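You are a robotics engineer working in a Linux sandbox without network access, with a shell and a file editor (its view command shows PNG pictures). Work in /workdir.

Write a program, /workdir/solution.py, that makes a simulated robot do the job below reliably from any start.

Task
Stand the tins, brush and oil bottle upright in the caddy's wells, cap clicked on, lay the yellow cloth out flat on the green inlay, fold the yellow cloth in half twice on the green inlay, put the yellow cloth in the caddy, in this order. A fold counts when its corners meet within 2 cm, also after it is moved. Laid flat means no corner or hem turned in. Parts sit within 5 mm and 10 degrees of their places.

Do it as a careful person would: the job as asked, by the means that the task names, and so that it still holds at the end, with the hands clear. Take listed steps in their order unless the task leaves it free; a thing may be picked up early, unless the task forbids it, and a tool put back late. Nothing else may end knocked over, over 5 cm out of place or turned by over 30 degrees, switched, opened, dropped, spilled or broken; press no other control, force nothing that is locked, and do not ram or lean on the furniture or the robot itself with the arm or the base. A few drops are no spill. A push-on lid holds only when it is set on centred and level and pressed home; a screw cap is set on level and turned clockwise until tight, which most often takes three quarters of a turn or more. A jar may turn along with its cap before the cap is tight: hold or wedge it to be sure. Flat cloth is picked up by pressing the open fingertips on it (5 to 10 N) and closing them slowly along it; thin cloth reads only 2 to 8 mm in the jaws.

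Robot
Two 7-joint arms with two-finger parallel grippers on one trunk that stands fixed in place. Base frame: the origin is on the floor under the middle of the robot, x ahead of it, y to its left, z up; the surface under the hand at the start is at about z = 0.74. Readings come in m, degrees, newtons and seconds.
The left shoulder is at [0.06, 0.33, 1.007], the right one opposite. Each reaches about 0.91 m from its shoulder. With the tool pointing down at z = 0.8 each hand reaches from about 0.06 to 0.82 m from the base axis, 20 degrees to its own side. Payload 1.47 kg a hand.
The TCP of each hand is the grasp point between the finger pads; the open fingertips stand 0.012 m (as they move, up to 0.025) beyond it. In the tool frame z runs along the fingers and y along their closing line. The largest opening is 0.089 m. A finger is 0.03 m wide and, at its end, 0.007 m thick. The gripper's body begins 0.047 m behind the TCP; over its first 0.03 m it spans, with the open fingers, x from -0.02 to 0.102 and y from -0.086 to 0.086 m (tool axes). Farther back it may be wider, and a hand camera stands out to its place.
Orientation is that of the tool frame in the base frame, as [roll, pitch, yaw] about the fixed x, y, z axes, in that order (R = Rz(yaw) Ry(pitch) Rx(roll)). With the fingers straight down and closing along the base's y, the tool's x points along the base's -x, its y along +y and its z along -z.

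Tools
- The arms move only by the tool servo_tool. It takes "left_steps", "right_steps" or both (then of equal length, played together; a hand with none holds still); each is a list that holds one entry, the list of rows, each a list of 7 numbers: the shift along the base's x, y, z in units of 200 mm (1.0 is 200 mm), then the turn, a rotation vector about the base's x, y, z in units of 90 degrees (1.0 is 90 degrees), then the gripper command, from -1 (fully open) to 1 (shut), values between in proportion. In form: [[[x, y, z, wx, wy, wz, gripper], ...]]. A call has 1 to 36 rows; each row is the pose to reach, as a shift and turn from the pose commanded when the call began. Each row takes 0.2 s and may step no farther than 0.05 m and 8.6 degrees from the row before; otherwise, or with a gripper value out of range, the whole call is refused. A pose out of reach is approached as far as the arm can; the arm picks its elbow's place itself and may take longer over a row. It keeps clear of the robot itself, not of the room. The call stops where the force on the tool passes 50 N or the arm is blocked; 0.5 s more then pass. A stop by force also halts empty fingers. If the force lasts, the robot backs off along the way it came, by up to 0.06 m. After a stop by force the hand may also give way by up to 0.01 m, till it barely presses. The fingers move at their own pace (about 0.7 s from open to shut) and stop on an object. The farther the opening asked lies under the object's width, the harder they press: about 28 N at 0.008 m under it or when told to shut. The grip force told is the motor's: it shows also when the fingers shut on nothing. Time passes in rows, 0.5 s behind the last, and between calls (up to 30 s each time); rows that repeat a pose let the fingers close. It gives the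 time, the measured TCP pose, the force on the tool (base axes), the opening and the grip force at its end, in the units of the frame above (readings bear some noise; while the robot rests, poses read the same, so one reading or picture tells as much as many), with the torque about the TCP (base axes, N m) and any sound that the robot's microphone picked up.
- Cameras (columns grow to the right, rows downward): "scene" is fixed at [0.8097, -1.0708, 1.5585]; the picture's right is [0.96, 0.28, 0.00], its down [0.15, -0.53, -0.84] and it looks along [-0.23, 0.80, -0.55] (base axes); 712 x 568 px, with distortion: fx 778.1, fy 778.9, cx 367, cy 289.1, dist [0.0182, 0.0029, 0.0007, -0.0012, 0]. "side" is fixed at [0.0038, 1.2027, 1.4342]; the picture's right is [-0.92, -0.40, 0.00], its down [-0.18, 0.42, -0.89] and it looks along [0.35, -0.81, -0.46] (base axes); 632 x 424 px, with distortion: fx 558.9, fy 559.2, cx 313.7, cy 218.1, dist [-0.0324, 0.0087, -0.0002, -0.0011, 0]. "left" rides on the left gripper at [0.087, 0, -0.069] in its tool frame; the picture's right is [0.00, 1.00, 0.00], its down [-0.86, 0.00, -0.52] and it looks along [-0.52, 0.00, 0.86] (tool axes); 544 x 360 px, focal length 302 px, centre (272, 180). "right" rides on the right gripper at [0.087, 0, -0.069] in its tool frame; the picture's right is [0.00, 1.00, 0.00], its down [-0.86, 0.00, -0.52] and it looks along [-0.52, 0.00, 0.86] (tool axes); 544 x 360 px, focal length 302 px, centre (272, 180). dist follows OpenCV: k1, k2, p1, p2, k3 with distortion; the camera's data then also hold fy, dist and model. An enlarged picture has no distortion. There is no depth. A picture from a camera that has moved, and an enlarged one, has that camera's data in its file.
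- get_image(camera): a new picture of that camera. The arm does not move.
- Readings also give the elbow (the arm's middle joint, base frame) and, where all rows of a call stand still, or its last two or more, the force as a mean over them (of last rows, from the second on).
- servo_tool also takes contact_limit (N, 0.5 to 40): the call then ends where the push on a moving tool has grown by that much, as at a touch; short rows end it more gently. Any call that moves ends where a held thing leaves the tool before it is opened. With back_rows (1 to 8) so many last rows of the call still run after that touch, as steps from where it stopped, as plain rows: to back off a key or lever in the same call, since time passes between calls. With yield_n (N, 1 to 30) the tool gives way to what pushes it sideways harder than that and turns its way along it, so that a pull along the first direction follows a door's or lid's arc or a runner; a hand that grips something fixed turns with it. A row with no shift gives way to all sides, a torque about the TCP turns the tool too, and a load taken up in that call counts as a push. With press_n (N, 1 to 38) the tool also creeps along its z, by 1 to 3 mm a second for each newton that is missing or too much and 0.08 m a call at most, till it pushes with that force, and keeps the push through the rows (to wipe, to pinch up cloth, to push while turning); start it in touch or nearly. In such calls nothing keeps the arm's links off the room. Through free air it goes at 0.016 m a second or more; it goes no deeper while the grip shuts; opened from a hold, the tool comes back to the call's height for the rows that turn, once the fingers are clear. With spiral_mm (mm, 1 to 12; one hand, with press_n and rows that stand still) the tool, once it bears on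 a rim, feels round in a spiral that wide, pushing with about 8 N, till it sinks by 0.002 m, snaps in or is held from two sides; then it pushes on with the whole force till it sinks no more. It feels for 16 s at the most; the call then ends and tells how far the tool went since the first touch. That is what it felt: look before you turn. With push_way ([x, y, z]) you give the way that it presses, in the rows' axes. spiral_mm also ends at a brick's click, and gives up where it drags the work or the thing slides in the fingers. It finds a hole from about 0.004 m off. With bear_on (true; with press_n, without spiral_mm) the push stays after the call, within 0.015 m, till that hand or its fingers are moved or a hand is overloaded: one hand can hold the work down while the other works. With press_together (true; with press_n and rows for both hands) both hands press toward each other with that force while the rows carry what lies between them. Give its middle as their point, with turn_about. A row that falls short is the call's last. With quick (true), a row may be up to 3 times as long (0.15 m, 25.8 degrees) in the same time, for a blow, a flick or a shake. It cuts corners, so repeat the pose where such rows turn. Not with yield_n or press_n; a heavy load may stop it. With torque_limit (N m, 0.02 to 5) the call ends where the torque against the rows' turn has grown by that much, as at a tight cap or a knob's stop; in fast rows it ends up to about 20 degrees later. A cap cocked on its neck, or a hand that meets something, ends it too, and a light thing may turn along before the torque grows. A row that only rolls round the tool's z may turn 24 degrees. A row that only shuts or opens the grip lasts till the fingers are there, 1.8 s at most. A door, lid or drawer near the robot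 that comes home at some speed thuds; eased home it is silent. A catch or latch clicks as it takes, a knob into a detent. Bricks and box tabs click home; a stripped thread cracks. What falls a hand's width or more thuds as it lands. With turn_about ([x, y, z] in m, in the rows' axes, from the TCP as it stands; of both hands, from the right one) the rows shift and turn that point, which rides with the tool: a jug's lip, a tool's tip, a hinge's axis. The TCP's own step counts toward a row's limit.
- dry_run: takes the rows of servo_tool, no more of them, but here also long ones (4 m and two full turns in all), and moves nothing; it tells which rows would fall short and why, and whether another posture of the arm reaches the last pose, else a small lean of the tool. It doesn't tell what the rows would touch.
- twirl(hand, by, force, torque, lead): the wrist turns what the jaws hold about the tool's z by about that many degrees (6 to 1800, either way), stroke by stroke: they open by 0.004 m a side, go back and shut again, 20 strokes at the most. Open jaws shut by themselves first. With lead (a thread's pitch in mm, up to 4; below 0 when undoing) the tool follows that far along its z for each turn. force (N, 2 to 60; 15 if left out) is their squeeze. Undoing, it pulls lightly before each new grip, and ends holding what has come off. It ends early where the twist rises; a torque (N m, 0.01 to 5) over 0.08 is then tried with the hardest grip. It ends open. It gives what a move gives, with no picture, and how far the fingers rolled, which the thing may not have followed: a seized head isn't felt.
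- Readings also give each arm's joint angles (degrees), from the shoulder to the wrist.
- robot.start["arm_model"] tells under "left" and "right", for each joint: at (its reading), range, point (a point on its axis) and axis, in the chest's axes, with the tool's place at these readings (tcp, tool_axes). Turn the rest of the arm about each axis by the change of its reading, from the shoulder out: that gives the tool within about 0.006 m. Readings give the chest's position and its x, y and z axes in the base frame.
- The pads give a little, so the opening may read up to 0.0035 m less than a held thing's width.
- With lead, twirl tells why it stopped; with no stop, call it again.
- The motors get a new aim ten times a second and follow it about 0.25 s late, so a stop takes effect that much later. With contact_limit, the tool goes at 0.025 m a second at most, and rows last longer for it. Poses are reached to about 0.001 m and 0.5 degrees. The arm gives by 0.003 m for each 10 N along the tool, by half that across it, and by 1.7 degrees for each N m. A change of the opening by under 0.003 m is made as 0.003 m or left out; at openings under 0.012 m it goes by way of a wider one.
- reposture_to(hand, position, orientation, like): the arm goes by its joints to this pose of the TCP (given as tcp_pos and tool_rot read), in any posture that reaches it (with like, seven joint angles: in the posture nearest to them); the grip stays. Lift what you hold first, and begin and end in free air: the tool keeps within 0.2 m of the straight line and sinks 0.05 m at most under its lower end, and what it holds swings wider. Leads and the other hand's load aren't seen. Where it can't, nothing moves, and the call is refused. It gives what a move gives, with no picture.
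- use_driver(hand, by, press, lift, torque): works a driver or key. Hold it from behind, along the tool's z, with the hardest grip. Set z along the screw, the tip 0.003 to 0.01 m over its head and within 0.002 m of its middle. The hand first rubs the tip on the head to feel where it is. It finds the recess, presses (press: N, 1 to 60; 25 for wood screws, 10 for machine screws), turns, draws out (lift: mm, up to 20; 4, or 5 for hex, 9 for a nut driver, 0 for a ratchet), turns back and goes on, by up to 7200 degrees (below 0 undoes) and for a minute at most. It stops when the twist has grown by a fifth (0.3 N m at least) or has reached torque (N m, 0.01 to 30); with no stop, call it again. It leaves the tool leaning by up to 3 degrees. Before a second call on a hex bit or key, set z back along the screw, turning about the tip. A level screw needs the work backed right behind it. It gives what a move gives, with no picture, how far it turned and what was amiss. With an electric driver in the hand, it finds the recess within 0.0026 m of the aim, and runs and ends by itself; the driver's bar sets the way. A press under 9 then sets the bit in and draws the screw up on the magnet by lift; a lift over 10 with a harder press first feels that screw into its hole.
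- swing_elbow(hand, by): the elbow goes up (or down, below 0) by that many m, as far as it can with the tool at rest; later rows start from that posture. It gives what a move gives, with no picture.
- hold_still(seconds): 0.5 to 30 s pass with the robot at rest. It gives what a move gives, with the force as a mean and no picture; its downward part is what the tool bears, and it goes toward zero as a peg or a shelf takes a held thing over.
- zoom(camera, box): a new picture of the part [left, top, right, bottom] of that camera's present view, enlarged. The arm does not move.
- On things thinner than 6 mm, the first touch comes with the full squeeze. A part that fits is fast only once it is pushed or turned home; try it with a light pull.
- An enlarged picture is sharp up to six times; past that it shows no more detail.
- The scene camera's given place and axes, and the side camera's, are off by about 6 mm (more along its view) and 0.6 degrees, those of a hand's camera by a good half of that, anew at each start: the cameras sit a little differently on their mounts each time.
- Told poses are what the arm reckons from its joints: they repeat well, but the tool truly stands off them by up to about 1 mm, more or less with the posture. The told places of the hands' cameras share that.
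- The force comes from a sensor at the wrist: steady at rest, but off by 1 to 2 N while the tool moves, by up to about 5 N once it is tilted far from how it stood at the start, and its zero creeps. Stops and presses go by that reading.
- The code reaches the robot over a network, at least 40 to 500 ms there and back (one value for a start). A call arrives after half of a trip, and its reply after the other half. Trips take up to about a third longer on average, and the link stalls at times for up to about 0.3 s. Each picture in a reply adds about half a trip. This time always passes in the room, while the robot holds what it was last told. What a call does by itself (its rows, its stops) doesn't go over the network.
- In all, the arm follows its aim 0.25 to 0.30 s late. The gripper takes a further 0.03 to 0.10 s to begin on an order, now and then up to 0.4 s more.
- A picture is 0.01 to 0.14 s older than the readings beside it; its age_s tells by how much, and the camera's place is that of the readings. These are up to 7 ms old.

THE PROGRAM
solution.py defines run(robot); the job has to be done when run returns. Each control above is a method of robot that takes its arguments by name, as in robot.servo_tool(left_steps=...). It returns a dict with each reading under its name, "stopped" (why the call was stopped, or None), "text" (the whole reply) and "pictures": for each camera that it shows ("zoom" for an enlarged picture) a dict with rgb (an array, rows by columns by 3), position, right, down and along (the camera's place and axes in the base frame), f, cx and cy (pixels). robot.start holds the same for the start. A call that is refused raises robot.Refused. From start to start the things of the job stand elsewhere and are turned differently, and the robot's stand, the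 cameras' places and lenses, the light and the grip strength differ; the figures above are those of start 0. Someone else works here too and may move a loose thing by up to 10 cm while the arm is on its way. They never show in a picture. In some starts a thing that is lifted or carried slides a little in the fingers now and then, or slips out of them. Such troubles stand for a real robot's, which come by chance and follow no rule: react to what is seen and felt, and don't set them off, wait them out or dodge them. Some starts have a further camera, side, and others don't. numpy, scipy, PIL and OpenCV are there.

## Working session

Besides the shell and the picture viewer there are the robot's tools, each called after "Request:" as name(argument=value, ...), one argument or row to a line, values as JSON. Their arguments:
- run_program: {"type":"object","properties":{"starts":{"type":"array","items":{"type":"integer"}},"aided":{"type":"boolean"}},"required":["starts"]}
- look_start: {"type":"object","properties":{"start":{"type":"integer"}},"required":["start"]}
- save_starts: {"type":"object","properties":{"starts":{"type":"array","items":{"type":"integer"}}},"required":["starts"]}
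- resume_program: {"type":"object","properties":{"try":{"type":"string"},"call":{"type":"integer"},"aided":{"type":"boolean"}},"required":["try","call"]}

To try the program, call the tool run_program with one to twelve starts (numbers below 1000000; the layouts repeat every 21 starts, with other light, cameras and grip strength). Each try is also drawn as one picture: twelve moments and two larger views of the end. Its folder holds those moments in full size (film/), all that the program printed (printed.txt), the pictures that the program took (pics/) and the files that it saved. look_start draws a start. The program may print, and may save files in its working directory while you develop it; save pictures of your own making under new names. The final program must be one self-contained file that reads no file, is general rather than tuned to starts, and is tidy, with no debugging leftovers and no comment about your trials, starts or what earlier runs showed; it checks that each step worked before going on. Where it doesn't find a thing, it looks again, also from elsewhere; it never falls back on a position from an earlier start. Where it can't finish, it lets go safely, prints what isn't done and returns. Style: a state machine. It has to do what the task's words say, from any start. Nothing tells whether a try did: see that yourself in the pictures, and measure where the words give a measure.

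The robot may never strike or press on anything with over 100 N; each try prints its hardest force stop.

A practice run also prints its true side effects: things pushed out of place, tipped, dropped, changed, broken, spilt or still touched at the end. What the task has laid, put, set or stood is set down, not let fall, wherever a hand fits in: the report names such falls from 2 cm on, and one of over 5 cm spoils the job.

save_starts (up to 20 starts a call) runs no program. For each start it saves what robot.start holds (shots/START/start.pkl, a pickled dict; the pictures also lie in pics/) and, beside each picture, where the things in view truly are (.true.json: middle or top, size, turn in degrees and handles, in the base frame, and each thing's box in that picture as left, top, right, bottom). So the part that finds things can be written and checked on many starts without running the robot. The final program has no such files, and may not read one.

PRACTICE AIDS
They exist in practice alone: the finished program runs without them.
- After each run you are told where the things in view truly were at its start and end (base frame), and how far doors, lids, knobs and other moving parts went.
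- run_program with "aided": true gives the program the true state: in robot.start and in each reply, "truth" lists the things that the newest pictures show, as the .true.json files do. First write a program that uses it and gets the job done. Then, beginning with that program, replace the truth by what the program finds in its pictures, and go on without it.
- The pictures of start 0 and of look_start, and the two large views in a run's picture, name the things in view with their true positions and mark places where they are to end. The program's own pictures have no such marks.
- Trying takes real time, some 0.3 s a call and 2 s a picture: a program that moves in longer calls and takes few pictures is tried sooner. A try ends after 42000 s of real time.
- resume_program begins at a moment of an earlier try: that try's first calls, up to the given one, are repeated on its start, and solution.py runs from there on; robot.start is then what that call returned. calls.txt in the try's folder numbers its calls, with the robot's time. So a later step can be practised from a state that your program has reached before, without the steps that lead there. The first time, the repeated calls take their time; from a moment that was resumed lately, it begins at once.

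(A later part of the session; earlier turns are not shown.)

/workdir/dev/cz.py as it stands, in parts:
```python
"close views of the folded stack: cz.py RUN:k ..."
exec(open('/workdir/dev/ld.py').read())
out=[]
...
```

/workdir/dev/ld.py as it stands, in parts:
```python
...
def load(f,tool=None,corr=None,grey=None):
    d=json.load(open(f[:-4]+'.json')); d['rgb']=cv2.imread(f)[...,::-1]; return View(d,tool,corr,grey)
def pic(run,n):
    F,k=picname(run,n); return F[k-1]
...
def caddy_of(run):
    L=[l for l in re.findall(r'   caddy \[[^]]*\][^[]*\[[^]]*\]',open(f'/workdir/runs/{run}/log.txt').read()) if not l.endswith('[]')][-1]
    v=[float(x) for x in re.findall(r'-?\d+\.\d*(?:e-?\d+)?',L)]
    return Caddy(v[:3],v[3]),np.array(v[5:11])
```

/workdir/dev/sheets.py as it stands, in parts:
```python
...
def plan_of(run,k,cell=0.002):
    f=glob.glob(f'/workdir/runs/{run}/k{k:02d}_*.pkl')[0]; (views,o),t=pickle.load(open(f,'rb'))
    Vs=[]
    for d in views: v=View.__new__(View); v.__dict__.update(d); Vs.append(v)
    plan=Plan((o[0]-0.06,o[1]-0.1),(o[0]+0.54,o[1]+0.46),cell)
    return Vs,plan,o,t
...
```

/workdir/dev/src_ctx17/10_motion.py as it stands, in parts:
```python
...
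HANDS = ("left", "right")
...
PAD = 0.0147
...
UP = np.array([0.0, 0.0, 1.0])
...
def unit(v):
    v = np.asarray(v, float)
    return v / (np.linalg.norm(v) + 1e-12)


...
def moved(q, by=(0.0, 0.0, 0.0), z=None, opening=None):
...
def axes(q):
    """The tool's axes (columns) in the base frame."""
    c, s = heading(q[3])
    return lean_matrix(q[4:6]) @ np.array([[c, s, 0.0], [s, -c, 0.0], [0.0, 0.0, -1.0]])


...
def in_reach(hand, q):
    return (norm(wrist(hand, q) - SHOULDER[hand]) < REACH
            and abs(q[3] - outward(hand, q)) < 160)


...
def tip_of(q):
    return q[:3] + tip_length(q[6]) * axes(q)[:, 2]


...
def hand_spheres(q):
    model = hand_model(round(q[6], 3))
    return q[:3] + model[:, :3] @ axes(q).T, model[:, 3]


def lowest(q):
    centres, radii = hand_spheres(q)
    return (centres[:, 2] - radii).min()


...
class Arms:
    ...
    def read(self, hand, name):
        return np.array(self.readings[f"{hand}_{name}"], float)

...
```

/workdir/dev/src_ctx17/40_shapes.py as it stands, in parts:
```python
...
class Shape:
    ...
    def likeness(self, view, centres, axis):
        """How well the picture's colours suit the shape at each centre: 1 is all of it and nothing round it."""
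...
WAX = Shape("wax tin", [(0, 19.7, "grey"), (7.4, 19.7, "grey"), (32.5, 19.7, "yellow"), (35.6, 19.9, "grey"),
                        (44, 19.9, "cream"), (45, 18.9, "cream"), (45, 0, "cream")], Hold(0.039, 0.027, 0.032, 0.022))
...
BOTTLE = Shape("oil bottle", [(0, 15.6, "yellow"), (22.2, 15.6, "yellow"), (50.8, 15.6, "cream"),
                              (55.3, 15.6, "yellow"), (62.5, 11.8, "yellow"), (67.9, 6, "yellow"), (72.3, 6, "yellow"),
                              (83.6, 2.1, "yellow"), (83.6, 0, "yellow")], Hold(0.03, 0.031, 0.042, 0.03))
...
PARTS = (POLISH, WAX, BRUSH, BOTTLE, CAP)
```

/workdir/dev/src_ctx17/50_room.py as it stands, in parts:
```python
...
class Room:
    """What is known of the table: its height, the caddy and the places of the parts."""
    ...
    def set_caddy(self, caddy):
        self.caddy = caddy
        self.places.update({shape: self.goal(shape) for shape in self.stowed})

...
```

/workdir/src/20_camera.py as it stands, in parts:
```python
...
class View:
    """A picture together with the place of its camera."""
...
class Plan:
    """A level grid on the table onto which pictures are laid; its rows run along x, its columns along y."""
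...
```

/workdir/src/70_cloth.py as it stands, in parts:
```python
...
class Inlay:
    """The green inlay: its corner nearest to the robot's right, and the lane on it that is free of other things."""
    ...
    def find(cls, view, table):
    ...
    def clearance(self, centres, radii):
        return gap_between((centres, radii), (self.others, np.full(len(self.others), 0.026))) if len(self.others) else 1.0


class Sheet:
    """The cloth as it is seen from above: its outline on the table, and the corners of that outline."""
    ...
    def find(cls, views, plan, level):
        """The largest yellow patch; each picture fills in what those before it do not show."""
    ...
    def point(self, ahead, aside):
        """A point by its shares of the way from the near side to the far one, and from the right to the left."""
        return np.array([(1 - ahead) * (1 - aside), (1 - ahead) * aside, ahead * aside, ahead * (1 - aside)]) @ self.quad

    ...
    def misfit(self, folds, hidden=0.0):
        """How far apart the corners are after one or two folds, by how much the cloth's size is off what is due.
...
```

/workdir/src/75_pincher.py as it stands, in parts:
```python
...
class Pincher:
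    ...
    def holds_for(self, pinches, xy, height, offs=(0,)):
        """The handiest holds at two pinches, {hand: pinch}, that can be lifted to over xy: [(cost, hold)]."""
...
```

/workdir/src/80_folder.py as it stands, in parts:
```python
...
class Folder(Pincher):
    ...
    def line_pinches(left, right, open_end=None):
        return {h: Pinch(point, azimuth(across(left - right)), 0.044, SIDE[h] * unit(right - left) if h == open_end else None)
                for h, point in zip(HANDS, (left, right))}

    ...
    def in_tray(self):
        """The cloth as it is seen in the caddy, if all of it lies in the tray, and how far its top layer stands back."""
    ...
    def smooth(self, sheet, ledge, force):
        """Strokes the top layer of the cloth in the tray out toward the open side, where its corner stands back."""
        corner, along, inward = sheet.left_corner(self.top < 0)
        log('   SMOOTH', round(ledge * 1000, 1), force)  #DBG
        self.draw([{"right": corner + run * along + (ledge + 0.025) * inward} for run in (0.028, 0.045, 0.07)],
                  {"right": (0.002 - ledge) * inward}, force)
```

```bash
cd /workdir; cat > /tmp/t.py <<'E'
exec(open('/workdir/dev/ld.py').read())
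logsheet=logcloth2=keep=lambda *a:None
for n in (98,100,103,105):
    v=load(pic('107_start58',n),grey=np.array([148.,139,125]))
    g=np.stack(np.meshgrid(*[np.linspace(-.006,.006,7)]*2),-1).reshape(-1,2)
    print(n,'bottle',BOTTLE.likeness(v,np.insert(g+(0.408,-0.391),2,0.782,1),UP).max().round(2),'wax in well',WAX.likeness(v,np.insert(g+(0.629,-0.368),2,0.767,1),UP).max().round(2))
class A: pass
for run,k in (('107_start59',7),('107_start60',7),('107_start64',7),('107_start65',11),('107_start68',8),('107_start61',17)):
    (views,o),t=pickle.load(open(glob.glob(f'/workdir/runs/{run}/k{k:02d}_*.pkl')[0],'rb'))
    Vs=[]
    for d in views: v=View.__new__(View); v.__dict__.update(d); Vs.append(v)
    S=Sheet.find(Vs,Plan((o[0]-0.06,o[1]-0.1),(o[0]+0.54,o[1]+0.46),0.001),0.742)
    room=Room(); room.stowed=list(PARTS); room.set_caddy(caddy_of(run)[0]); sc=A(); sc.arms=sc.eyes=None; sc.room=room
    F=Folder(sc); F.inlay=Inlay(o[0],o[1],o[1]+0.42,np.array([[o[0]+0.17,o[1]+0.44,0.752]]))
    for top in (1,-1):
        far_end,near_end=S.point(1,.5),S.point(0,.5)-(0.005,0); line=unit(far_end-near_end)
        pts=(far_end-0.04*line,near_end+0.0115*line)[::top]; oe=HANDS[top>0]; t0=time.time()
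        H=F.holds_for(F.line_pinches(*pts,oe),np.array([o[0]-0.01,o[1]+0.23]),0.16)
        def heel(q):
            c=tip_of(q)+np.outer((-PAD,PAD),axes(q)[:,0]); return round(1000*(c[np.argmin(c[:,2])][:2]-near_end)@line,1)
        print(run,top,oe,[(round(c,2),h.poses[oe][3:6].round().tolist(),h.poses[HANDS[top<0]][3:6].round().tolist(),heel(h.poses[oe])) for c,h in H],round(time.time()-t0,1))
print('PAD',PAD)
for run,top in (('107_start62',-1),('107_start66',1),('107_start67',-1),('107_start68',1),('105_start46',1),('105_start44',1)):
    (views,o),t=pickle.load(open(glob.glob(f'/workdir/runs/{run}/k*_tray.pkl')[0],'rb')); v=View.__new__(View); v.__dict__.update(views[0])
    room=Room(); room.stowed=list(PARTS); room.set_caddy(caddy_of(run)[0]); sc=A(); sc.arms=sc.eyes=None; sc.room=room
    F=Folder(sc); F.top=top; F.view_tray=lambda:v; F.inlay=A(); S,l=F.in_tray()
    def ap(poses,on): 
        q=poses['right']; print('   ',q.round(3),(on[0]['right']-q).round(4)[:3],'clear',round(room.clearance(*hand_spheres(moved(on[0]['right'],0.008*UP))),4),round(lowest(q),4),in_reach('right',q)); return False
    F.approach=ap; print(run,round(l*1000,1),round(S.misfit(2,0.01)*1000,1)); l and F.smooth(S,l,4)
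E
python3 /tmp/t.py
```

```text
98 bottle 0.42 wax in well 0.36
100 bottle 0.55 wax in well 0.49
103 bottle 0.67 wax in well 0.18
105 bottle 0.0 wax in well 0.23
107_start59 1 right [(1.75, [-0.0, 12.0, -0.0], [-0.0, -12.0, 0.0], np.float64(5.1)), (2.52, [-0.0, 30.0, -0.0], [-180.0, -0.0, 0.0], np.float64(3.5))] 0.1
107_start59 -1 left [(1.77, [-0.0, 12.0, -0.0], [-0.0, -12.0, 0.0], np.float64(5.1)), (2.46, [-0.0, 30.0, -0.0], [180.0, -0.0, 0.0], np.float64(3.5))] 0.1
107_start60 1 right [(1.73, [0.0, 12.0, 0.0], [0.0, -12.0, -0.0], np.float64(5.1)), (2.5, [0.0, 30.0, 0.0], [-180.0, -0.0, -0.0], np.float64(3.5))] 0.1
107_start60 -1 left [(1.78, [0.0, 12.0, 0.0], [0.0, -12.0, -0.0], np.float64(5.1)), (2.5, [0.0, 30.0, 0.0], [180.0, -0.0, -0.0], np.float64(3.5))] 0.1
107_start64 1 right [(2.35, [0.0, 30.0, 0.0], [0.0, 0.0, 0.0], np.float64(3.5))] 0.0
107_start64 -1 left [(2.89, [0.0, 30.0, 0.0], [180.0, 12.0, 0.0], np.float64(3.5)), (3.34, [0.0, 36.0, 0.0], [0.0, 12.0, 0.0], np.float64(3.5))] 0.0
107_start65 1 right [(2.04, [0.0, 18.0, 0.0], [0.0, -12.0, -0.0], np.float64(3.5)), (2.5, [0.0, 30.0, 0.0], [-180.0, -0.0, -0.0], np.float64(3.5))] 0.1
107_start65 -1 left [(2.34, [0.0, 30.0, 0.0], [0.0, 0.0, 0.0], np.float64(3.5)), (2.51, [0.0, 30.0, 0.0], [180.0, -0.0, -0.0], np.float64(3.5))] 0.1
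107_start68 1 right [(2.11, [-1.0, 24.0, -0.0], [-1.0, -6.0, 0.0], np.float64(3.5)), (2.51, [-1.0, 30.0, -0.0], [-181.0, -0.0, 0.0], np.float64(3.5))] 0.1
107_start68 -1 left [(2.21, [-1.0, 30.0, -0.0], [-1.0, 0.0, -0.0], np.float64(3.5)), (2.52, [-1.0, 30.0, -0.0], [179.0, -0.0, 0.0], np.float64(3.5))] 0.0
107_start61 1 right [(2.38, [0.0, 30.0, 0.0], [0.0, 0.0, 0.0], np.float64(3.5))] 0.0
107_start61 -1 left [(2.92, [0.0, 30.0, 0.0], [180.0, 12.0, 0.0], np.float64(3.5)), (3.38, [0.0, 36.0, 0.0], [0.0, 12.0, 0.0], np.float64(3.5))] 0.0
PAD 0.0147
107_start62 18.5 8.6
    [ 0.623 -0.198  0.769 93.999  0.     0.     0.   ] [-0.0012  0.0165  0.    ] clear 0.008 0.7446 True
    [ 0.606 -0.201  0.769 93.999  0.     0.     0.   ] [-0.0012  0.0165  0.    ] clear 0.008 0.7446 True
    [ 0.582 -0.204  0.769 93.999  0.     0.     0.   ] [-0.0012  0.0165  0.    ] clear 0.008 0.7446 True
107_start66 16.5 10.1
    [ 0.57  -0.252  0.769 92.302  0.     0.     0.   ] [-0.0006  0.0145  0.    ] clear 0.008 0.7446 True
    [ 0.587 -0.252  0.769 92.302  0.     0.     0.   ] [-0.0006  0.0145  0.    ] clear 0.008 0.7446 True
    [ 0.612 -0.253  0.769 92.302  0.     0.     0.   ] [-0.0006  0.0145  0.    ] clear 0.008 0.7446 True
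107_start67 15.0 1.5
    [ 0.713 -0.145  0.77  96.619  0.     0.     0.   ] [-0.0015  0.0129  0.    ] clear 0.008 0.7455 True
    [ 0.696 -0.147  0.77  96.619  0.     0.     0.   ] [-0.0015  0.0129  0.    ] clear 0.008 0.7455 True
    [ 0.671 -0.151  0.77  96.619  0.     0.     0.   ] [-0.0015  0.0129  0.    ] clear 0.008 0.7455 True
107_start68 0.0 1.8
105_start46 15.5 2.3
    [ 0.566 -0.167  0.77  97.117  0.     0.     0.   ] [-0.0017  0.0134  0.    ] clear 0.008 0.7462 True
    [ 0.583 -0.166  0.77  97.117  0.     0.     0.   ] [-0.0017  0.0134  0.    ] clear 0.008 0.7462 True
    [ 0.608 -0.164  0.77  97.117  0.     0.     0.   ] [-0.0017  0.0134  0.    ] clear 0.008 0.7462 True
105_start44 0.0 4.1
```

Request:
run_program(
  starts=[58,59,60,62,63,64,66,67,68,46,48,56],
  aided=true,
)

```text
start 58: the program ran to its end; ended at 887 s after 491 calls; force stops 0; side effects: none; picture: runs/108_start58/film.png
truly, at the start (base frame, m): polish tin middle [0.455, -0.178, 0.762], turned 98.0 degrees; wax tin middle [0.471, -0.38, 0.762], turned -143.0 degrees; oil bottle middle [0.408, -0.391, 0.782], turned -76.0 degrees; dusting brush middle [0.482, -0.035, 0.748], turned 11.0 degrees; black bottle cap middle [0.459, -0.271, 0.749], turned -179.0 degrees; yellow cloth middle [0.668, -0.013, 0.76], its own corners [[0.607, 0.038, 0.741], [0.554, -0.004, 0.759], [0.79, -0.078, 0.744], [0.691, 0.086, 0.741]], 23% lying open; green inlay top [0.688, 0.227, 0.74], turned -90.0 degrees; caddy top [0.648, -0.238, 0.745], turned -90.0 degrees; caddy middle [0.648, -0.271, 0.753], turned -90.0 degrees
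truly, at the end (base frame, m): polish tin middle [0.56, -0.368, 0.767], turned 98.0 degrees; wax tin middle [0.628, -0.369, 0.767], turned -142.0 degrees; oil bottle middle [0.69, -0.368, 0.787], turned -76.0 degrees; dusting brush middle [0.746, -0.368, 0.789], turned 60.0 degrees; black bottle cap middle [0.69, -0.368, 0.822], turned -117.0 degrees; yellow cloth middle [0.646, -0.237, 0.749], its own corners [[0.739, -0.159, 0.746], [0.739, -0.158, 0.747], [0.743, -0.16, 0.748], [0.741, -0.169, 0.746]], 26% lying open; green inlay top [0.688, 0.227, 0.74], turned -90.0 degrees; caddy top [0.648, -0.238, 0.745], turned -90.0 degrees; blue t-shirt middle [0.595, 0.382, 0.762], its own corners (two of the hem, then the upper outer ends) [[0.544, 0.359, 0.743], [0.599, 0.388, 0.742], [0.627, 0.32, 0.741], [0.551, 0.497, 0.741]], the middle of its top edge [0.64, 0.417, 0.742], 22% lying open; caddy middle [0.648, -0.271, 0.753], turned -90.0 degrees
The job is done.
rounds 5 1902

start 59: the program ran to its end; ended at 1044 s after 547 calls; force stops 0; side effects: none; picture: runs/108_start59/film.png
truly, at the start (base frame, m): polish tin middle [0.314, -0.196, 0.762], turned -76.0 degrees; wax tin middle [0.348, -0.378, 0.762], turned 149.0 degrees; oil bottle middle [0.384, -0.199, 0.782], turned -31.0 degrees; dusting brush middle [0.4, -0.062, 0.748], turned 27.0 degrees; black bottle cap middle [0.346, -0.3, 0.749], turned -89.0 degrees; yellow cloth middle [0.591, 0.007, 0.76], its own corners [[0.52, 0.066, 0.741], [0.479, -0.008, 0.75], [0.676, -0.08, 0.741], [0.565, 0.068, 0.779]], 19% lying open; green inlay top [0.588, 0.227, 0.74], turned -90.0 degrees; caddy top [0.548, -0.238, 0.745], turned -90.0 degrees; blue t-shirt middle [0.495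, 0.382, 0.762], its own corners (two of the hem, then the upper outer ends) [[0.444, 0.359, 0.743], [0.499, 0.388, 0.742], [0.527, 0.32, 0.741], [0.451, 0.497, 0.741]], the middle of its top edge [0.54, 0.417, 0.742], 22% lying open; caddy middle [0.548, -0.27, 0.753], turned -90.0 degrees
truly, at the end (base frame, m): polish tin middle [0.458, -0.367, 0.767], turned -76.0 degrees; wax tin middle [0.528, -0.367, 0.767], turned 150.0 degrees; oil bottle middle [0.591, -0.367, 0.787], turned -32.0 degrees; dusting brush middle [0.646, -0.368, 0.789], turned 75.0 degrees; black bottle cap middle [0.591, -0.367, 0.822], turned -93.0 degrees; yellow cloth middle [0.55, -0.249, 0.749], its own corners [[0.648, -0.176, 0.75], [0.645, -0.179, 0.746], [0.653, -0.183, 0.746], [0.645, -0.178, 0.763]], 25% lying open; green inlay top [0.588, 0.227, 0.74], turned -90.0 degrees; caddy top [0.548, -0.238, 0.745], turned -90.0 degrees; blue t-shirt middle [0.495, 0.382, 0.762], its own corners (two of the hem, then the upper outer ends) [[0.444, 0.359, 0.743], [0.499, 0.388, 0.742], [0.527, 0.32, 0.741], [0.451, 0.497, 0.741]], the middle of its top edge [0.54, 0.417, 0.742], 22% lying open; caddy middle [0.548, -0.27, 0.753], turned -90.0 degrees
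Setback: the wax tin has moved
The job is done.
rounds 7 2391

start 60: the program ran to its end; ended at 954 s after 526 calls; force stops 0; side effects: none; picture: runs/108_start60/film.png
truly, at the start (base frame, m): polish tin middle [0.44, -0.228, 0.762], turned -87.0 degrees; wax tin middle [0.463, -0.407, 0.762], turned -96.0 degrees; oil bottle middle [0.428, -0.479, 0.782], turned 169.0 degrees; dusting brush middle [0.481, -0.057, 0.748], turned -28.0 degrees; black bottle cap middle [0.484, -0.295, 0.749], turned -21.0 degrees; yellow cloth middle [0.683, -0.006, 0.76], its own corners [[0.64, 0.046, 0.741], [0.573, 0.026, 0.759], [0.718, -0.126, 0.741], [0.782, 0.07, 0.742]], 24% lying open; green inlay top [0.688, 0.177, 0.74], turned -90.0 degrees; caddy top [0.648, -0.288, 0.745], turned -90.0 degrees; caddy middle [0.648, -0.32, 0.753], turned -90.0 degrees
truly, at the end (base frame, m): polish tin middle [0.561, -0.414, 0.767], turned -88.0 degrees; wax tin middle [0.631, -0.414, 0.767], turned -96.0 degrees; oil bottle middle [0.694, -0.416, 0.787], turned 170.0 degrees; dusting brush middle [0.749, -0.417, 0.789], turned -75.0 degrees; black bottle cap middle [0.694, -0.416, 0.822], turned 80.0 degrees; yellow cloth middle [0.657, -0.274, 0.749], its own corners [[0.745, -0.193, 0.746], [0.741, -0.204, 0.761], [0.742, -0.192, 0.749], [0.74, -0.192, 0.746]], 26% lying open; green inlay top [0.688, 0.177, 0.74], turned -90.0 degrees; caddy top [0.653, -0.285, 0.745], turned -91.0 degrees; blue t-shirt middle [0.595, 0.332, 0.762], its own corners (two of the hem, then the upper outer ends) [[0.544, 0.309, 0.743], [0.599, 0.338, 0.742], [0.627, 0.27, 0.741], [0.551, 0.447, 0.741]], the middle of its top edge [0.64, 0.367, 0.742], 22%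 lying open; caddy middle [0.652, -0.318, 0.753], turned -91.0 degrees
Setback: the brush does not go home
The job is done.
rounds 6 1984

start 62: the program ran to its end; ended at 995 s after 493 calls; force stops 0; side effects: none; picture: runs/108_start62/film.png
truly, at the start (base frame, m): polish tin middle [0.336, -0.2, 0.762], turned 108.0 degrees; wax tin middle [0.317, -0.286, 0.762], turned -179.0 degrees; oil bottle middle [0.387, -0.314, 0.782], turned -77.0 degrees; dusting brush middle [0.469, -0.08, 0.748], turned -9.0 degrees; black bottle cap middle [0.307, -0.386, 0.749], turned 92.0 degrees; yellow cloth middle [0.635, 0.002, 0.758], its own corners [[0.563, 0.061, 0.741], [0.508, 0.003, 0.755], [0.723, -0.069, 0.744], [0.689, 0.071, 0.752]], 27% lying open; green inlay top [0.588, 0.227, 0.74], turned -90.0 degrees; caddy top [0.548, -0.238, 0.745], turned -90.0 degrees; caddy middle [0.548, -0.27, 0.753], turned -90.0 degrees; blue t-shirt middle [0.495, 0.382, 0.762], its own corners (two of the hem, then the upper outer ends) [[0.444, 0.359, 0.743], [0.499, 0.388, 0.742], [0.527, 0.32, 0.741], [0.451, 0.497, 0.741]], the middle of its top edge [0.54, 0.417, 0.742], 22% lying open
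truly, at the end (base frame, m): polish tin middle [0.46, -0.369, 0.767], turned 108.0 degrees; wax tin middle [0.529, -0.368, 0.767], turned -179.0 degrees; oil bottle middle [0.592, -0.368, 0.787], turned -77.0 degrees; dusting brush middle [0.647, -0.367, 0.789], turned -90.0 degrees; black bottle cap middle [0.592, -0.368, 0.822], turned 100.0 degrees; yellow cloth middle [0.559, -0.22, 0.749], its own corners [[0.657, -0.146, 0.754], [0.645, -0.143, 0.746], [0.633, -0.143, 0.748], [0.628, -0.143, 0.751]], 26% lying open; green inlay top [0.588, 0.227, 0.74], turned -90.0 degrees; caddy top [0.548, -0.237, 0.745], turned -90.0 degrees; blue t-shirt middle [0.495, 0.382, 0.762], its own corners (two of the hem, then the upper outer ends) [[0.444, 0.359, 0.743], [0.499, 0.388, 0.742], [0.527, 0.32, 0.741], [0.451, 0.497, 0.741]], the middle of its top edge [0.54, 0.417, 0.742], 22% lying open; caddy middle [0.548, -0.27, 0.753], turned -90.0 degrees
The job is done.
rounds 6 2092

start 63: the program ran to its end; ended at 997 s after 519 calls; force stops 0; side effects: none; picture: runs/108_start63/film.png
truly, at the start (base frame, m): polish tin middle [0.441, -0.191, 0.762], turned -89.0 degrees; wax tin middle [0.433, -0.266, 0.762], turned 114.0 degrees; oil bottle middle [0.434, -0.341, 0.782], turned -84.0 degrees; dusting brush middle [0.481, -0.003, 0.748], turned 17.0 degrees; black bottle cap middle [0.492, -0.379, 0.749], turned 100.0 degrees; yellow cloth middle [0.631, 0.088, 0.763], its own corners [[0.568, 0.133, 0.741], [0.521, 0.071, 0.753], [0.729, 0.063, 0.744], [0.645, 0.188, 0.741]], 21% lying open; green inlay top [0.688, 0.227, 0.74], turned -90.0 degrees; caddy top [0.648, -0.238, 0.745], turned -90.0 degrees; caddy middle [0.648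, -0.27, 0.753], turned -90.0 degrees; blue t-shirt middle [0.595, 0.382, 0.762], its own corners (two of the hem, then the upper outer ends) [[0.544, 0.359, 0.743], [0.599, 0.388, 0.742], [0.627, 0.32, 0.741], [0.551, 0.497, 0.741]], the middle of its top edge [0.64, 0.417, 0.742], 22% lying open
truly, at the end (base frame, m): polish tin middle [0.56, -0.369, 0.767], turned -89.0 degrees; wax tin middle [0.629, -0.37, 0.767], turned 36.0 degrees; oil bottle middle [0.692, -0.368, 0.787], turned -84.0 degrees; dusting brush middle [0.747, -0.368, 0.789], turned 60.0 degrees; black bottle cap middle [0.692, -0.368, 0.822], turned 118.0 degrees; yellow cloth middle [0.65, -0.25, 0.749], its own corners [[0.546, -0.185, 0.746], [0.553, -0.181, 0.758], [0.555, -0.175, 0.75], [0.558, -0.175, 0.746]], 26% lying open; green inlay top [0.688, 0.227, 0.74], turned -90.0 degrees; caddy top [0.649, -0.238, 0.745], turned -90.0 degrees; blue t-shirt middle [0.595, 0.382, 0.762], its own corners (two of the hem, then the upper outer ends) [[0.544, 0.359, 0.743], [0.599, 0.388, 0.742], [0.627, 0.32, 0.741], [0.551, 0.497, 0.741]], the middle of its top edge [0.64, 0.417, 0.742], 22% lying open; caddy middle [0.649, -0.27, 0.753], turned -90.0 degrees
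Setback: the right hand did not arrive (stopped in row 10 (right hand): the held thing left the tool; the commanded pose is now the measured one)
Setback: the right hand did not arrive (stopped in row 5 (right hand): the held thing left the tool; the commanded pose is now the measured one)
The job is done.
rounds 5 1864

start 64: the program ran to its end; ended at 1139 s after 555 calls; force stops 0; side effects: none; picture: runs/108_start64/film.png
truly, at the start (base frame, m): polish tin middle [0.452, -0.123, 0.762], turned -169.0 degrees; wax tin middle [0.474, -0.237, 0.762], turned -139.0 degrees; oil bottle middle [0.457, -0.323, 0.782], turned -27.0 degrees; dusting brush middle [0.471, 0.048, 0.748], turned 33.0 degrees; black bottle cap middle [0.405, -0.233, 0.749], turned 4.0 degrees; yellow cloth middle [0.657, 0.104, 0.759], its own corners [[0.609, 0.146, 0.741], [0.543, 0.116, 0.759], [0.728, 0.013, 0.743], [0.719, 0.21, 0.745]], 24% lying open; green inlay top [0.688, 0.327, 0.74], turned -90.0 degrees; caddy top [0.648, -0.138, 0.745], turned -90.0 degrees; caddy middle [0.648, -0.17, 0.753], turned -90.0 degrees; blue t-shirt middle [0.594, 0.482, 0.762], its own corners (two of the hem, then the upper outer ends) [[0.544, 0.459, 0.743], [0.599, 0.488, 0.742], [0.627, 0.42, 0.741], [0.551, 0.597, 0.741]], the middle of its top edge [0.64, 0.517, 0.742], 22% lying open
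truly, at the end (base frame, m): polish tin middle [0.561, -0.264, 0.767], turned -169.0 degrees; wax tin middle [0.63, -0.264, 0.767], turned -139.0 degrees; oil bottle middle [0.692, -0.265, 0.787], turned -27.0 degrees; dusting brush middle [0.748, -0.266, 0.789], turned 75.0 degrees; black bottle cap middle [0.692, -0.265, 0.822], turned -75.0 degrees; yellow cloth middle [0.635, -0.135, 0.749], its own corners [[0.726, -0.055, 0.748], [0.725, -0.057, 0.746], [0.72, -0.052, 0.747], [0.722, -0.051, 0.749]], 26% lying open; green inlay top [0.688, 0.327, 0.74], turned -90.0 degrees; caddy top [0.649, -0.135, 0.745], turned -90.0 degrees; blue t-shirt middle [0.594, 0.482, 0.762], its own corners (two of the hem, then the upper outer ends) [[0.544, 0.459, 0.743], [0.599, 0.488, 0.742], [0.627, 0.42, 0.741], [0.551, 0.597, 0.741]], the middle of its top edge [0.64, 0.517, 0.742], 22% lying open
Setback: the bottle cap does not go home
The job is done.
rounds 6 2277

start 66: the program ran to its end; ended at 1126 s after 555 calls; force stops 0; side effects: none; picture: runs/108_start66/film.png
truly, at the start (base frame, m): polish tin middle [0.477, -0.29, 0.762], turned -89.0 degrees; wax tin middle [0.442, -0.466, 0.762], turned 124.0 degrees; oil bottle middle [0.481, -0.375, 0.782], turned -159.0 degrees; dusting brush middle [0.534, -0.073, 0.748], turned 31.0 degrees; black bottle cap middle [0.413, -0.381, 0.749], turned 166.0 degrees; yellow cloth middle [0.641, 0.004, 0.762], its own corners [[0.575, 0.069, 0.741], [0.52, -0.007, 0.753], [0.699, -0.084, 0.741], [0.67, 0.06, 0.751]], 22% lying open; green inlay top [0.688, 0.177, 0.74], turned -90.0 degrees; caddy top [0.648, -0.288, 0.745], turned -90.0 degrees; caddy middle [0.648, -0.321, 0.753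], turned -90.0 degrees; blue t-shirt middle [0.595, 0.332, 0.762], its own corners (two of the hem, then the upper outer ends) [[0.544, 0.309, 0.743], [0.599, 0.338, 0.742], [0.627, 0.27, 0.741], [0.551, 0.447, 0.741]], the middle of its top edge [0.64, 0.367, 0.742], 22% lying open
truly, at the end (base frame, m): polish tin middle [0.56, -0.417, 0.767], turned -89.0 degrees; wax tin middle [0.629, -0.417, 0.767], turned 126.0 degrees; oil bottle middle [0.692, -0.417, 0.787], turned -159.0 degrees; dusting brush middle [0.746, -0.417, 0.789], turned 60.0 degrees; black bottle cap middle [0.692, -0.417, 0.822], turned -167.0 degrees; yellow cloth middle [0.662, -0.257, 0.752], its own corners [[0.747, -0.193, 0.756], [0.749, -0.193, 0.762], [0.766, -0.197, 0.76], [0.729, -0.195, 0.753]], 24% lying open; green inlay top [0.688, 0.177, 0.74], turned -90.0 degrees; caddy top [0.648, -0.287, 0.745], turned -90.0 degrees; blue t-shirt middle [0.595, 0.332, 0.762], its own corners (two of the hem, then the upper outer ends) [[0.544, 0.309, 0.743], [0.599, 0.338, 0.742], [0.627, 0.27, 0.741], [0.551, 0.447, 0.741]], the middle of its top edge [0.64, 0.367, 0.742], 22% lying open; caddy middle [0.648, -0.32, 0.753], turned -90.0 degrees
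Setback: the brush does not go home
Setback: the right hand did not arrive (stopped in row 17 (right hand): the held thing left the tool; the commanded pose is now the measured one)
The job is done.
rounds 5 2274

start 67: the program ran to its end; ended at 994 s after 499 calls; force stops 0; side effects: none; picture: runs/108_start67/film.png
truly, at the start (base frame, m): polish tin middle [0.455, -0.124, 0.762], turned -156.0 degrees; wax tin middle [0.447, -0.205, 0.762], turned 150.0 degrees; oil bottle middle [0.472, -0.319, 0.782], turned -13.0 degrees; dusting brush middle [0.471, 0.047, 0.748], turned -21.0 degrees; black bottle cap middle [0.472, -0.363, 0.749], turned 174.0 degrees; yellow cloth middle [0.668, 0.17, 0.758], its own corners [[0.614, 0.219, 0.741], [0.578, 0.132, 0.756], [0.824, 0.133, 0.747], [0.692, 0.303, 0.741]], 27% lying open; green inlay top [0.688, 0.277, 0.74], turned -90.0 degrees; caddy top [0.648, -0.188, 0.745], turned -90.0 degrees; caddy middle [0.648, -0.22, 0.753], turned -90.0 degrees; blue t-shirt middle [0.595, 0.432, 0.762], its own corners (two of the hem, then the upper outer ends) [[0.544, 0.409, 0.743], [0.599, 0.438, 0.742], [0.627, 0.37, 0.741], [0.551, 0.547, 0.741]], the middle of its top edge [0.64, 0.467, 0.742], 22% lying open
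truly, at the end (base frame, m): polish tin middle [0.559, -0.318, 0.767], turned -155.0 degrees; wax tin middle [0.63, -0.318, 0.767], turned 150.0 degrees; oil bottle middle [0.692, -0.317, 0.787], turned -14.0 degrees; dusting brush middle [0.747, -0.318, 0.789], turned -60.0 degrees; black bottle cap middle [0.692, -0.317, 0.822], turned -95.0 degrees; yellow cloth middle [0.656, -0.176, 0.749], its own corners [[0.746, -0.097, 0.747], [0.747, -0.1, 0.758], [0.743, -0.093, 0.748], [0.743, -0.093, 0.746]], 26% lying open; green inlay top [0.688, 0.277, 0.74], turned -90.0 degrees; caddy top [0.648, -0.188, 0.745], turned -90.0 degrees; blue t-shirt middle [0.595, 0.432, 0.762], its own corners (two of the hem, then the upper outer ends) [[0.544, 0.409, 0.743], [0.599, 0.438, 0.742], [0.627, 0.37, 0.741], [0.551, 0.547, 0.741]], the middle of its top edge [0.64, 0.467, 0.742], 22% lying open
The job is done.
rounds 5 2077

start 68: the program ran to its end; ended at 1043 s after 582 calls; force stops 0; side effects: none; picture: runs/108_start68/film.png
truly, at the start (base frame, m): polish tin middle [0.492, -0.244, 0.762], turned -87.0 degrees; wax tin middle [0.459, -0.33, 0.762], turned -12.0 degrees; oil bottle middle [0.525, -0.349, 0.782], turned 143.0 degrees; dusting brush middle [0.5, -0.144, 0.748], turned 35.0 degrees; black bottle cap middle [0.504, -0.458, 0.749], turned 160.0 degrees; yellow cloth middle [0.699, 0.022, 0.756], its own corners [[0.645, 0.07, 0.741], [0.58, 0.041, 0.757], [0.754, -0.099, 0.743], [0.743, 0.064, 0.742]], 23% lying open; green inlay top [0.738, 0.177, 0.74], turned -90.0 degrees; caddy top [0.698, -0.288, 0.745], turned -90.0 degrees; blue t-shirt middle [0.645, 0.332, 0.762], its own corners (two of the hem,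 then the upper outer ends) [[0.594, 0.309, 0.743], [0.649, 0.338, 0.742], [0.677, 0.27, 0.741], [0.601, 0.447, 0.741]], the middle of its top edge [0.69, 0.367, 0.742], 22% lying open
truly, at the end (base frame, m): polish tin middle [0.611, -0.414, 0.767], turned -91.0 degrees; wax tin middle [0.679, -0.413, 0.767], turned -13.0 degrees; oil bottle middle [0.743, -0.411, 0.787], turned 144.0 degrees; dusting brush middle [0.797, -0.411, 0.789], turned 46.0 degrees; black bottle cap middle [0.743, -0.411, 0.822], turned -139.0 degrees; yellow cloth middle [0.702, -0.269, 0.749], its own corners [[0.784, -0.187, 0.748], [0.787, -0.187, 0.746], [0.79, -0.188, 0.746], [0.791, -0.193, 0.76]], 26% lying open; green inlay top [0.738, 0.177, 0.74], turned -90.0 degrees; caddy top [0.698, -0.282, 0.745], turned -89.0 degrees; blue t-shirt middle [0.645, 0.332, 0.762], its own corners (two of the hem, then the upper outer ends) [[0.594, 0.309, 0.743], [0.649, 0.338, 0.742], [0.677, 0.27, 0.741], [0.601, 0.447, 0.741]], the middle of its top edge [0.69, 0.367, 0.742], 22% lying open
Setback: the right hand did not arrive (stopped in row 6 (right hand): the held thing left the tool; the commanded pose is now the measured one)
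The job is done.
rounds 8 2337

start 46: the program ran to its end; ended at 1178 s after 554 calls; force stops 0; side effects: none; picture: runs/108_start46/film.png
truly, at the start (base frame, m): polish tin middle [0.455, -0.124, 0.762], turned -156.0 degrees; wax tin middle [0.447, -0.205, 0.762], turned 150.0 degrees; oil bottle middle [0.472, -0.319, 0.782], turned -13.0 degrees; dusting brush middle [0.471, 0.047, 0.748], turned -21.0 degrees; black bottle cap middle [0.472, -0.363, 0.749], turned 174.0 degrees; yellow cloth middle [0.668, 0.17, 0.758], its own corners [[0.614, 0.219, 0.741], [0.578, 0.132, 0.756], [0.824, 0.133, 0.747], [0.692, 0.303, 0.741]], 27% lying open; green inlay top [0.688, 0.277, 0.74], turned -90.0 degrees; caddy top [0.648, -0.188, 0.745], turned -90.0 degrees; caddy middle [0.648, -0.22, 0.753], turned -90.0 degrees; blue t-shirt middle [0.595, 0.432, 0.762], its own corners (two of the hem, then the upper outer ends) [[0.544, 0.409, 0.743], [0.599, 0.438, 0.742], [0.627, 0.37, 0.741], [0.551, 0.547, 0.741]], the middle of its top edge [0.64, 0.467, 0.742], 22% lying open
truly, at the end (base frame, m): polish tin middle [0.559, -0.318, 0.767], turned -156.0 degrees; wax tin middle [0.629, -0.317, 0.767], turned 150.0 degrees; oil bottle middle [0.692, -0.318, 0.787], turned -12.0 degrees; dusting brush middle [0.747, -0.317, 0.789], turned -61.0 degrees; black bottle cap middle [0.692, -0.318, 0.822], turned -117.0 degrees; yellow cloth middle [0.655, -0.171, 0.749], its own corners [[0.748, -0.094, 0.759], [0.742, -0.095, 0.752], [0.73, -0.093, 0.746], [0.722, -0.093, 0.749]], 27% lying open; green inlay top [0.688, 0.277, 0.74], turned -90.0 degrees; caddy top [0.648, -0.188, 0.745], turned -90.0 degrees; blue t-shirt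 middle [0.595, 0.432, 0.762], its own corners (two of the hem, then the upper outer ends) [[0.544, 0.409, 0.743], [0.599, 0.438, 0.742], [0.627, 0.37, 0.741], [0.551, 0.547, 0.741]], the middle of its top edge [0.64, 0.467, 0.742], 22% lying open
Setback: the brush does not go home
The job is done.
rounds 7 2292

start 48: the program ran to its end; ended at 1133 s after 620 calls; force stops 0; side effects: none; picture: runs/108_start48/film.png
truly, at the start (base frame, m): polish tin middle [0.454, -0.289, 0.762], turned -122.0 degrees; wax tin middle [0.469, -0.441, 0.762], turned 24.0 degrees; oil bottle middle [0.449, -0.355, 0.782], turned -83.0 degrees; dusting brush middle [0.565, -0.086, 0.748], turned 16.0 degrees; black bottle cap middle [0.387, -0.392, 0.749], turned -175.0 degrees; yellow cloth middle [0.671, -0.044, 0.762], its own corners [[0.627, 0.011, 0.741], [0.565, -0.023, 0.76], [0.737, -0.134, 0.742], [0.729, 0.042, 0.741]], 20% lying open; green inlay top [0.688, 0.177, 0.74], turned -90.0 degrees; caddy top [0.648, -0.288, 0.745], turned -90.0 degrees; blue t-shirt middle [0.595, 0.332, 0.762], its own corners (two of the hem, then the upper outer ends) [[0.544, 0.309, 0.743], [0.599, 0.338, 0.742], [0.627, 0.27, 0.741], [0.551, 0.447, 0.741]], the middle of its top edge [0.64, 0.367, 0.742], 22% lying open; caddy middle [0.648, -0.321, 0.753], turned -90.0 degrees
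truly, at the end (base frame, m): polish tin middle [0.561, -0.414, 0.767], turned -123.0 degrees; wax tin middle [0.63, -0.414, 0.767], turned 24.0 degrees; oil bottle middle [0.693, -0.413, 0.787], turned -83.0 degrees; dusting brush middle [0.748, -0.412, 0.789], turned 60.0 degrees; black bottle cap middle [0.693, -0.413, 0.822], turned -125.0 degrees; yellow cloth middle [0.651, -0.269, 0.749], its own corners [[0.74, -0.19, 0.746], [0.736, -0.192, 0.76], [0.737, -0.189, 0.748], [0.735, -0.189, 0.746]], 26% lying open; green inlay top [0.688, 0.177, 0.74], turned -90.0 degrees; caddy top [0.649, -0.284, 0.745], turned -89.0 degrees; blue t-shirt middle [0.595, 0.332, 0.762], its own corners (two of the hem, then the upper outer ends) [[0.544, 0.309, 0.743], [0.599, 0.338, 0.742], [0.628, 0.27, 0.741], [0.551, 0.447, 0.741]], the middle of its top edge [0.64, 0.367, 0.742], 22% lying open; caddy middle [0.649, -0.316, 0.753], turned -89.0 degrees
Setback: the polish tin has moved
The job is done.
rounds 9 2508

start 56: the program ran to its end; ended at 838 s after 498 calls; force stops 0; side effects: none; picture: runs/108_start56/film.png
truly, at the start (base frame, m): polish tin middle [0.397, -0.172, 0.762], turned -141.0 degrees; wax tin middle [0.399, -0.354, 0.762], turned -179.0 degrees; oil bottle middle [0.41, -0.414, 0.782], turned -35.0 degrees; dusting brush middle [0.403, 0.003, 0.748], turned -14.0 degrees; black bottle cap middle [0.346, -0.107, 0.749], turned -164.0 degrees; yellow cloth middle [0.527, 0.049, 0.76], its own corners [[0.459, 0.07, 0.741], [0.447, -0.049, 0.748], [0.57, -0.025, 0.741], [0.535, 0.196, 0.751]], 22% lying open; green inlay top [0.638, 0.227, 0.74], turned -90.0 degrees; caddy top [0.598, -0.238, 0.745], turned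 -90.0 degrees; caddy middle [0.598, -0.27, 0.753], turned -90.0 degrees; blue t-shirt middle [0.545, 0.382, 0.762], its own corners (two of the hem, then the upper outer ends) [[0.494, 0.359, 0.743], [0.549, 0.388, 0.742], [0.577, 0.32, 0.741], [0.501, 0.497, 0.741]], the middle of its top edge [0.59, 0.417, 0.742], 22% lying open
truly, at the end (base frame, m): polish tin middle [0.511, -0.371, 0.767], turned -141.0 degrees; wax tin middle [0.58, -0.37, 0.767], turned -178.0 degrees; oil bottle middle [0.642, -0.368, 0.787], turned -34.0 degrees; dusting brush middle [0.698, -0.368, 0.789], turned -74.0 degrees; black bottle cap middle [0.642, -0.368, 0.822], turned 137.0 degrees; yellow cloth middle [0.599, -0.224, 0.749], its own corners [[0.683, -0.144, 0.747], [0.68, -0.144, 0.749], [0.693, -0.148, 0.76], [0.688, -0.147, 0.749]], 27% lying open; green inlay top [0.638, 0.227, 0.74], turned -90.0 degrees; caddy top [0.597, -0.239, 0.745], turned -89.0 degrees; blue t-shirt middle [0.545, 0.382, 0.762], its own corners (two of the hem, then the upper outer ends) [[0.494, 0.359, 0.743], [0.549, 0.388, 0.742], [0.577, 0.32, 0.741], [0.501, 0.497, 0.741]], the middle of its top edge [0.59, 0.417, 0.742], 22% lying open; caddy middle [0.597, -0.272, 0.753], turned -89.0 degrees
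Setback: the bottle cap has moved
The job is done.
rounds 5 1650
```

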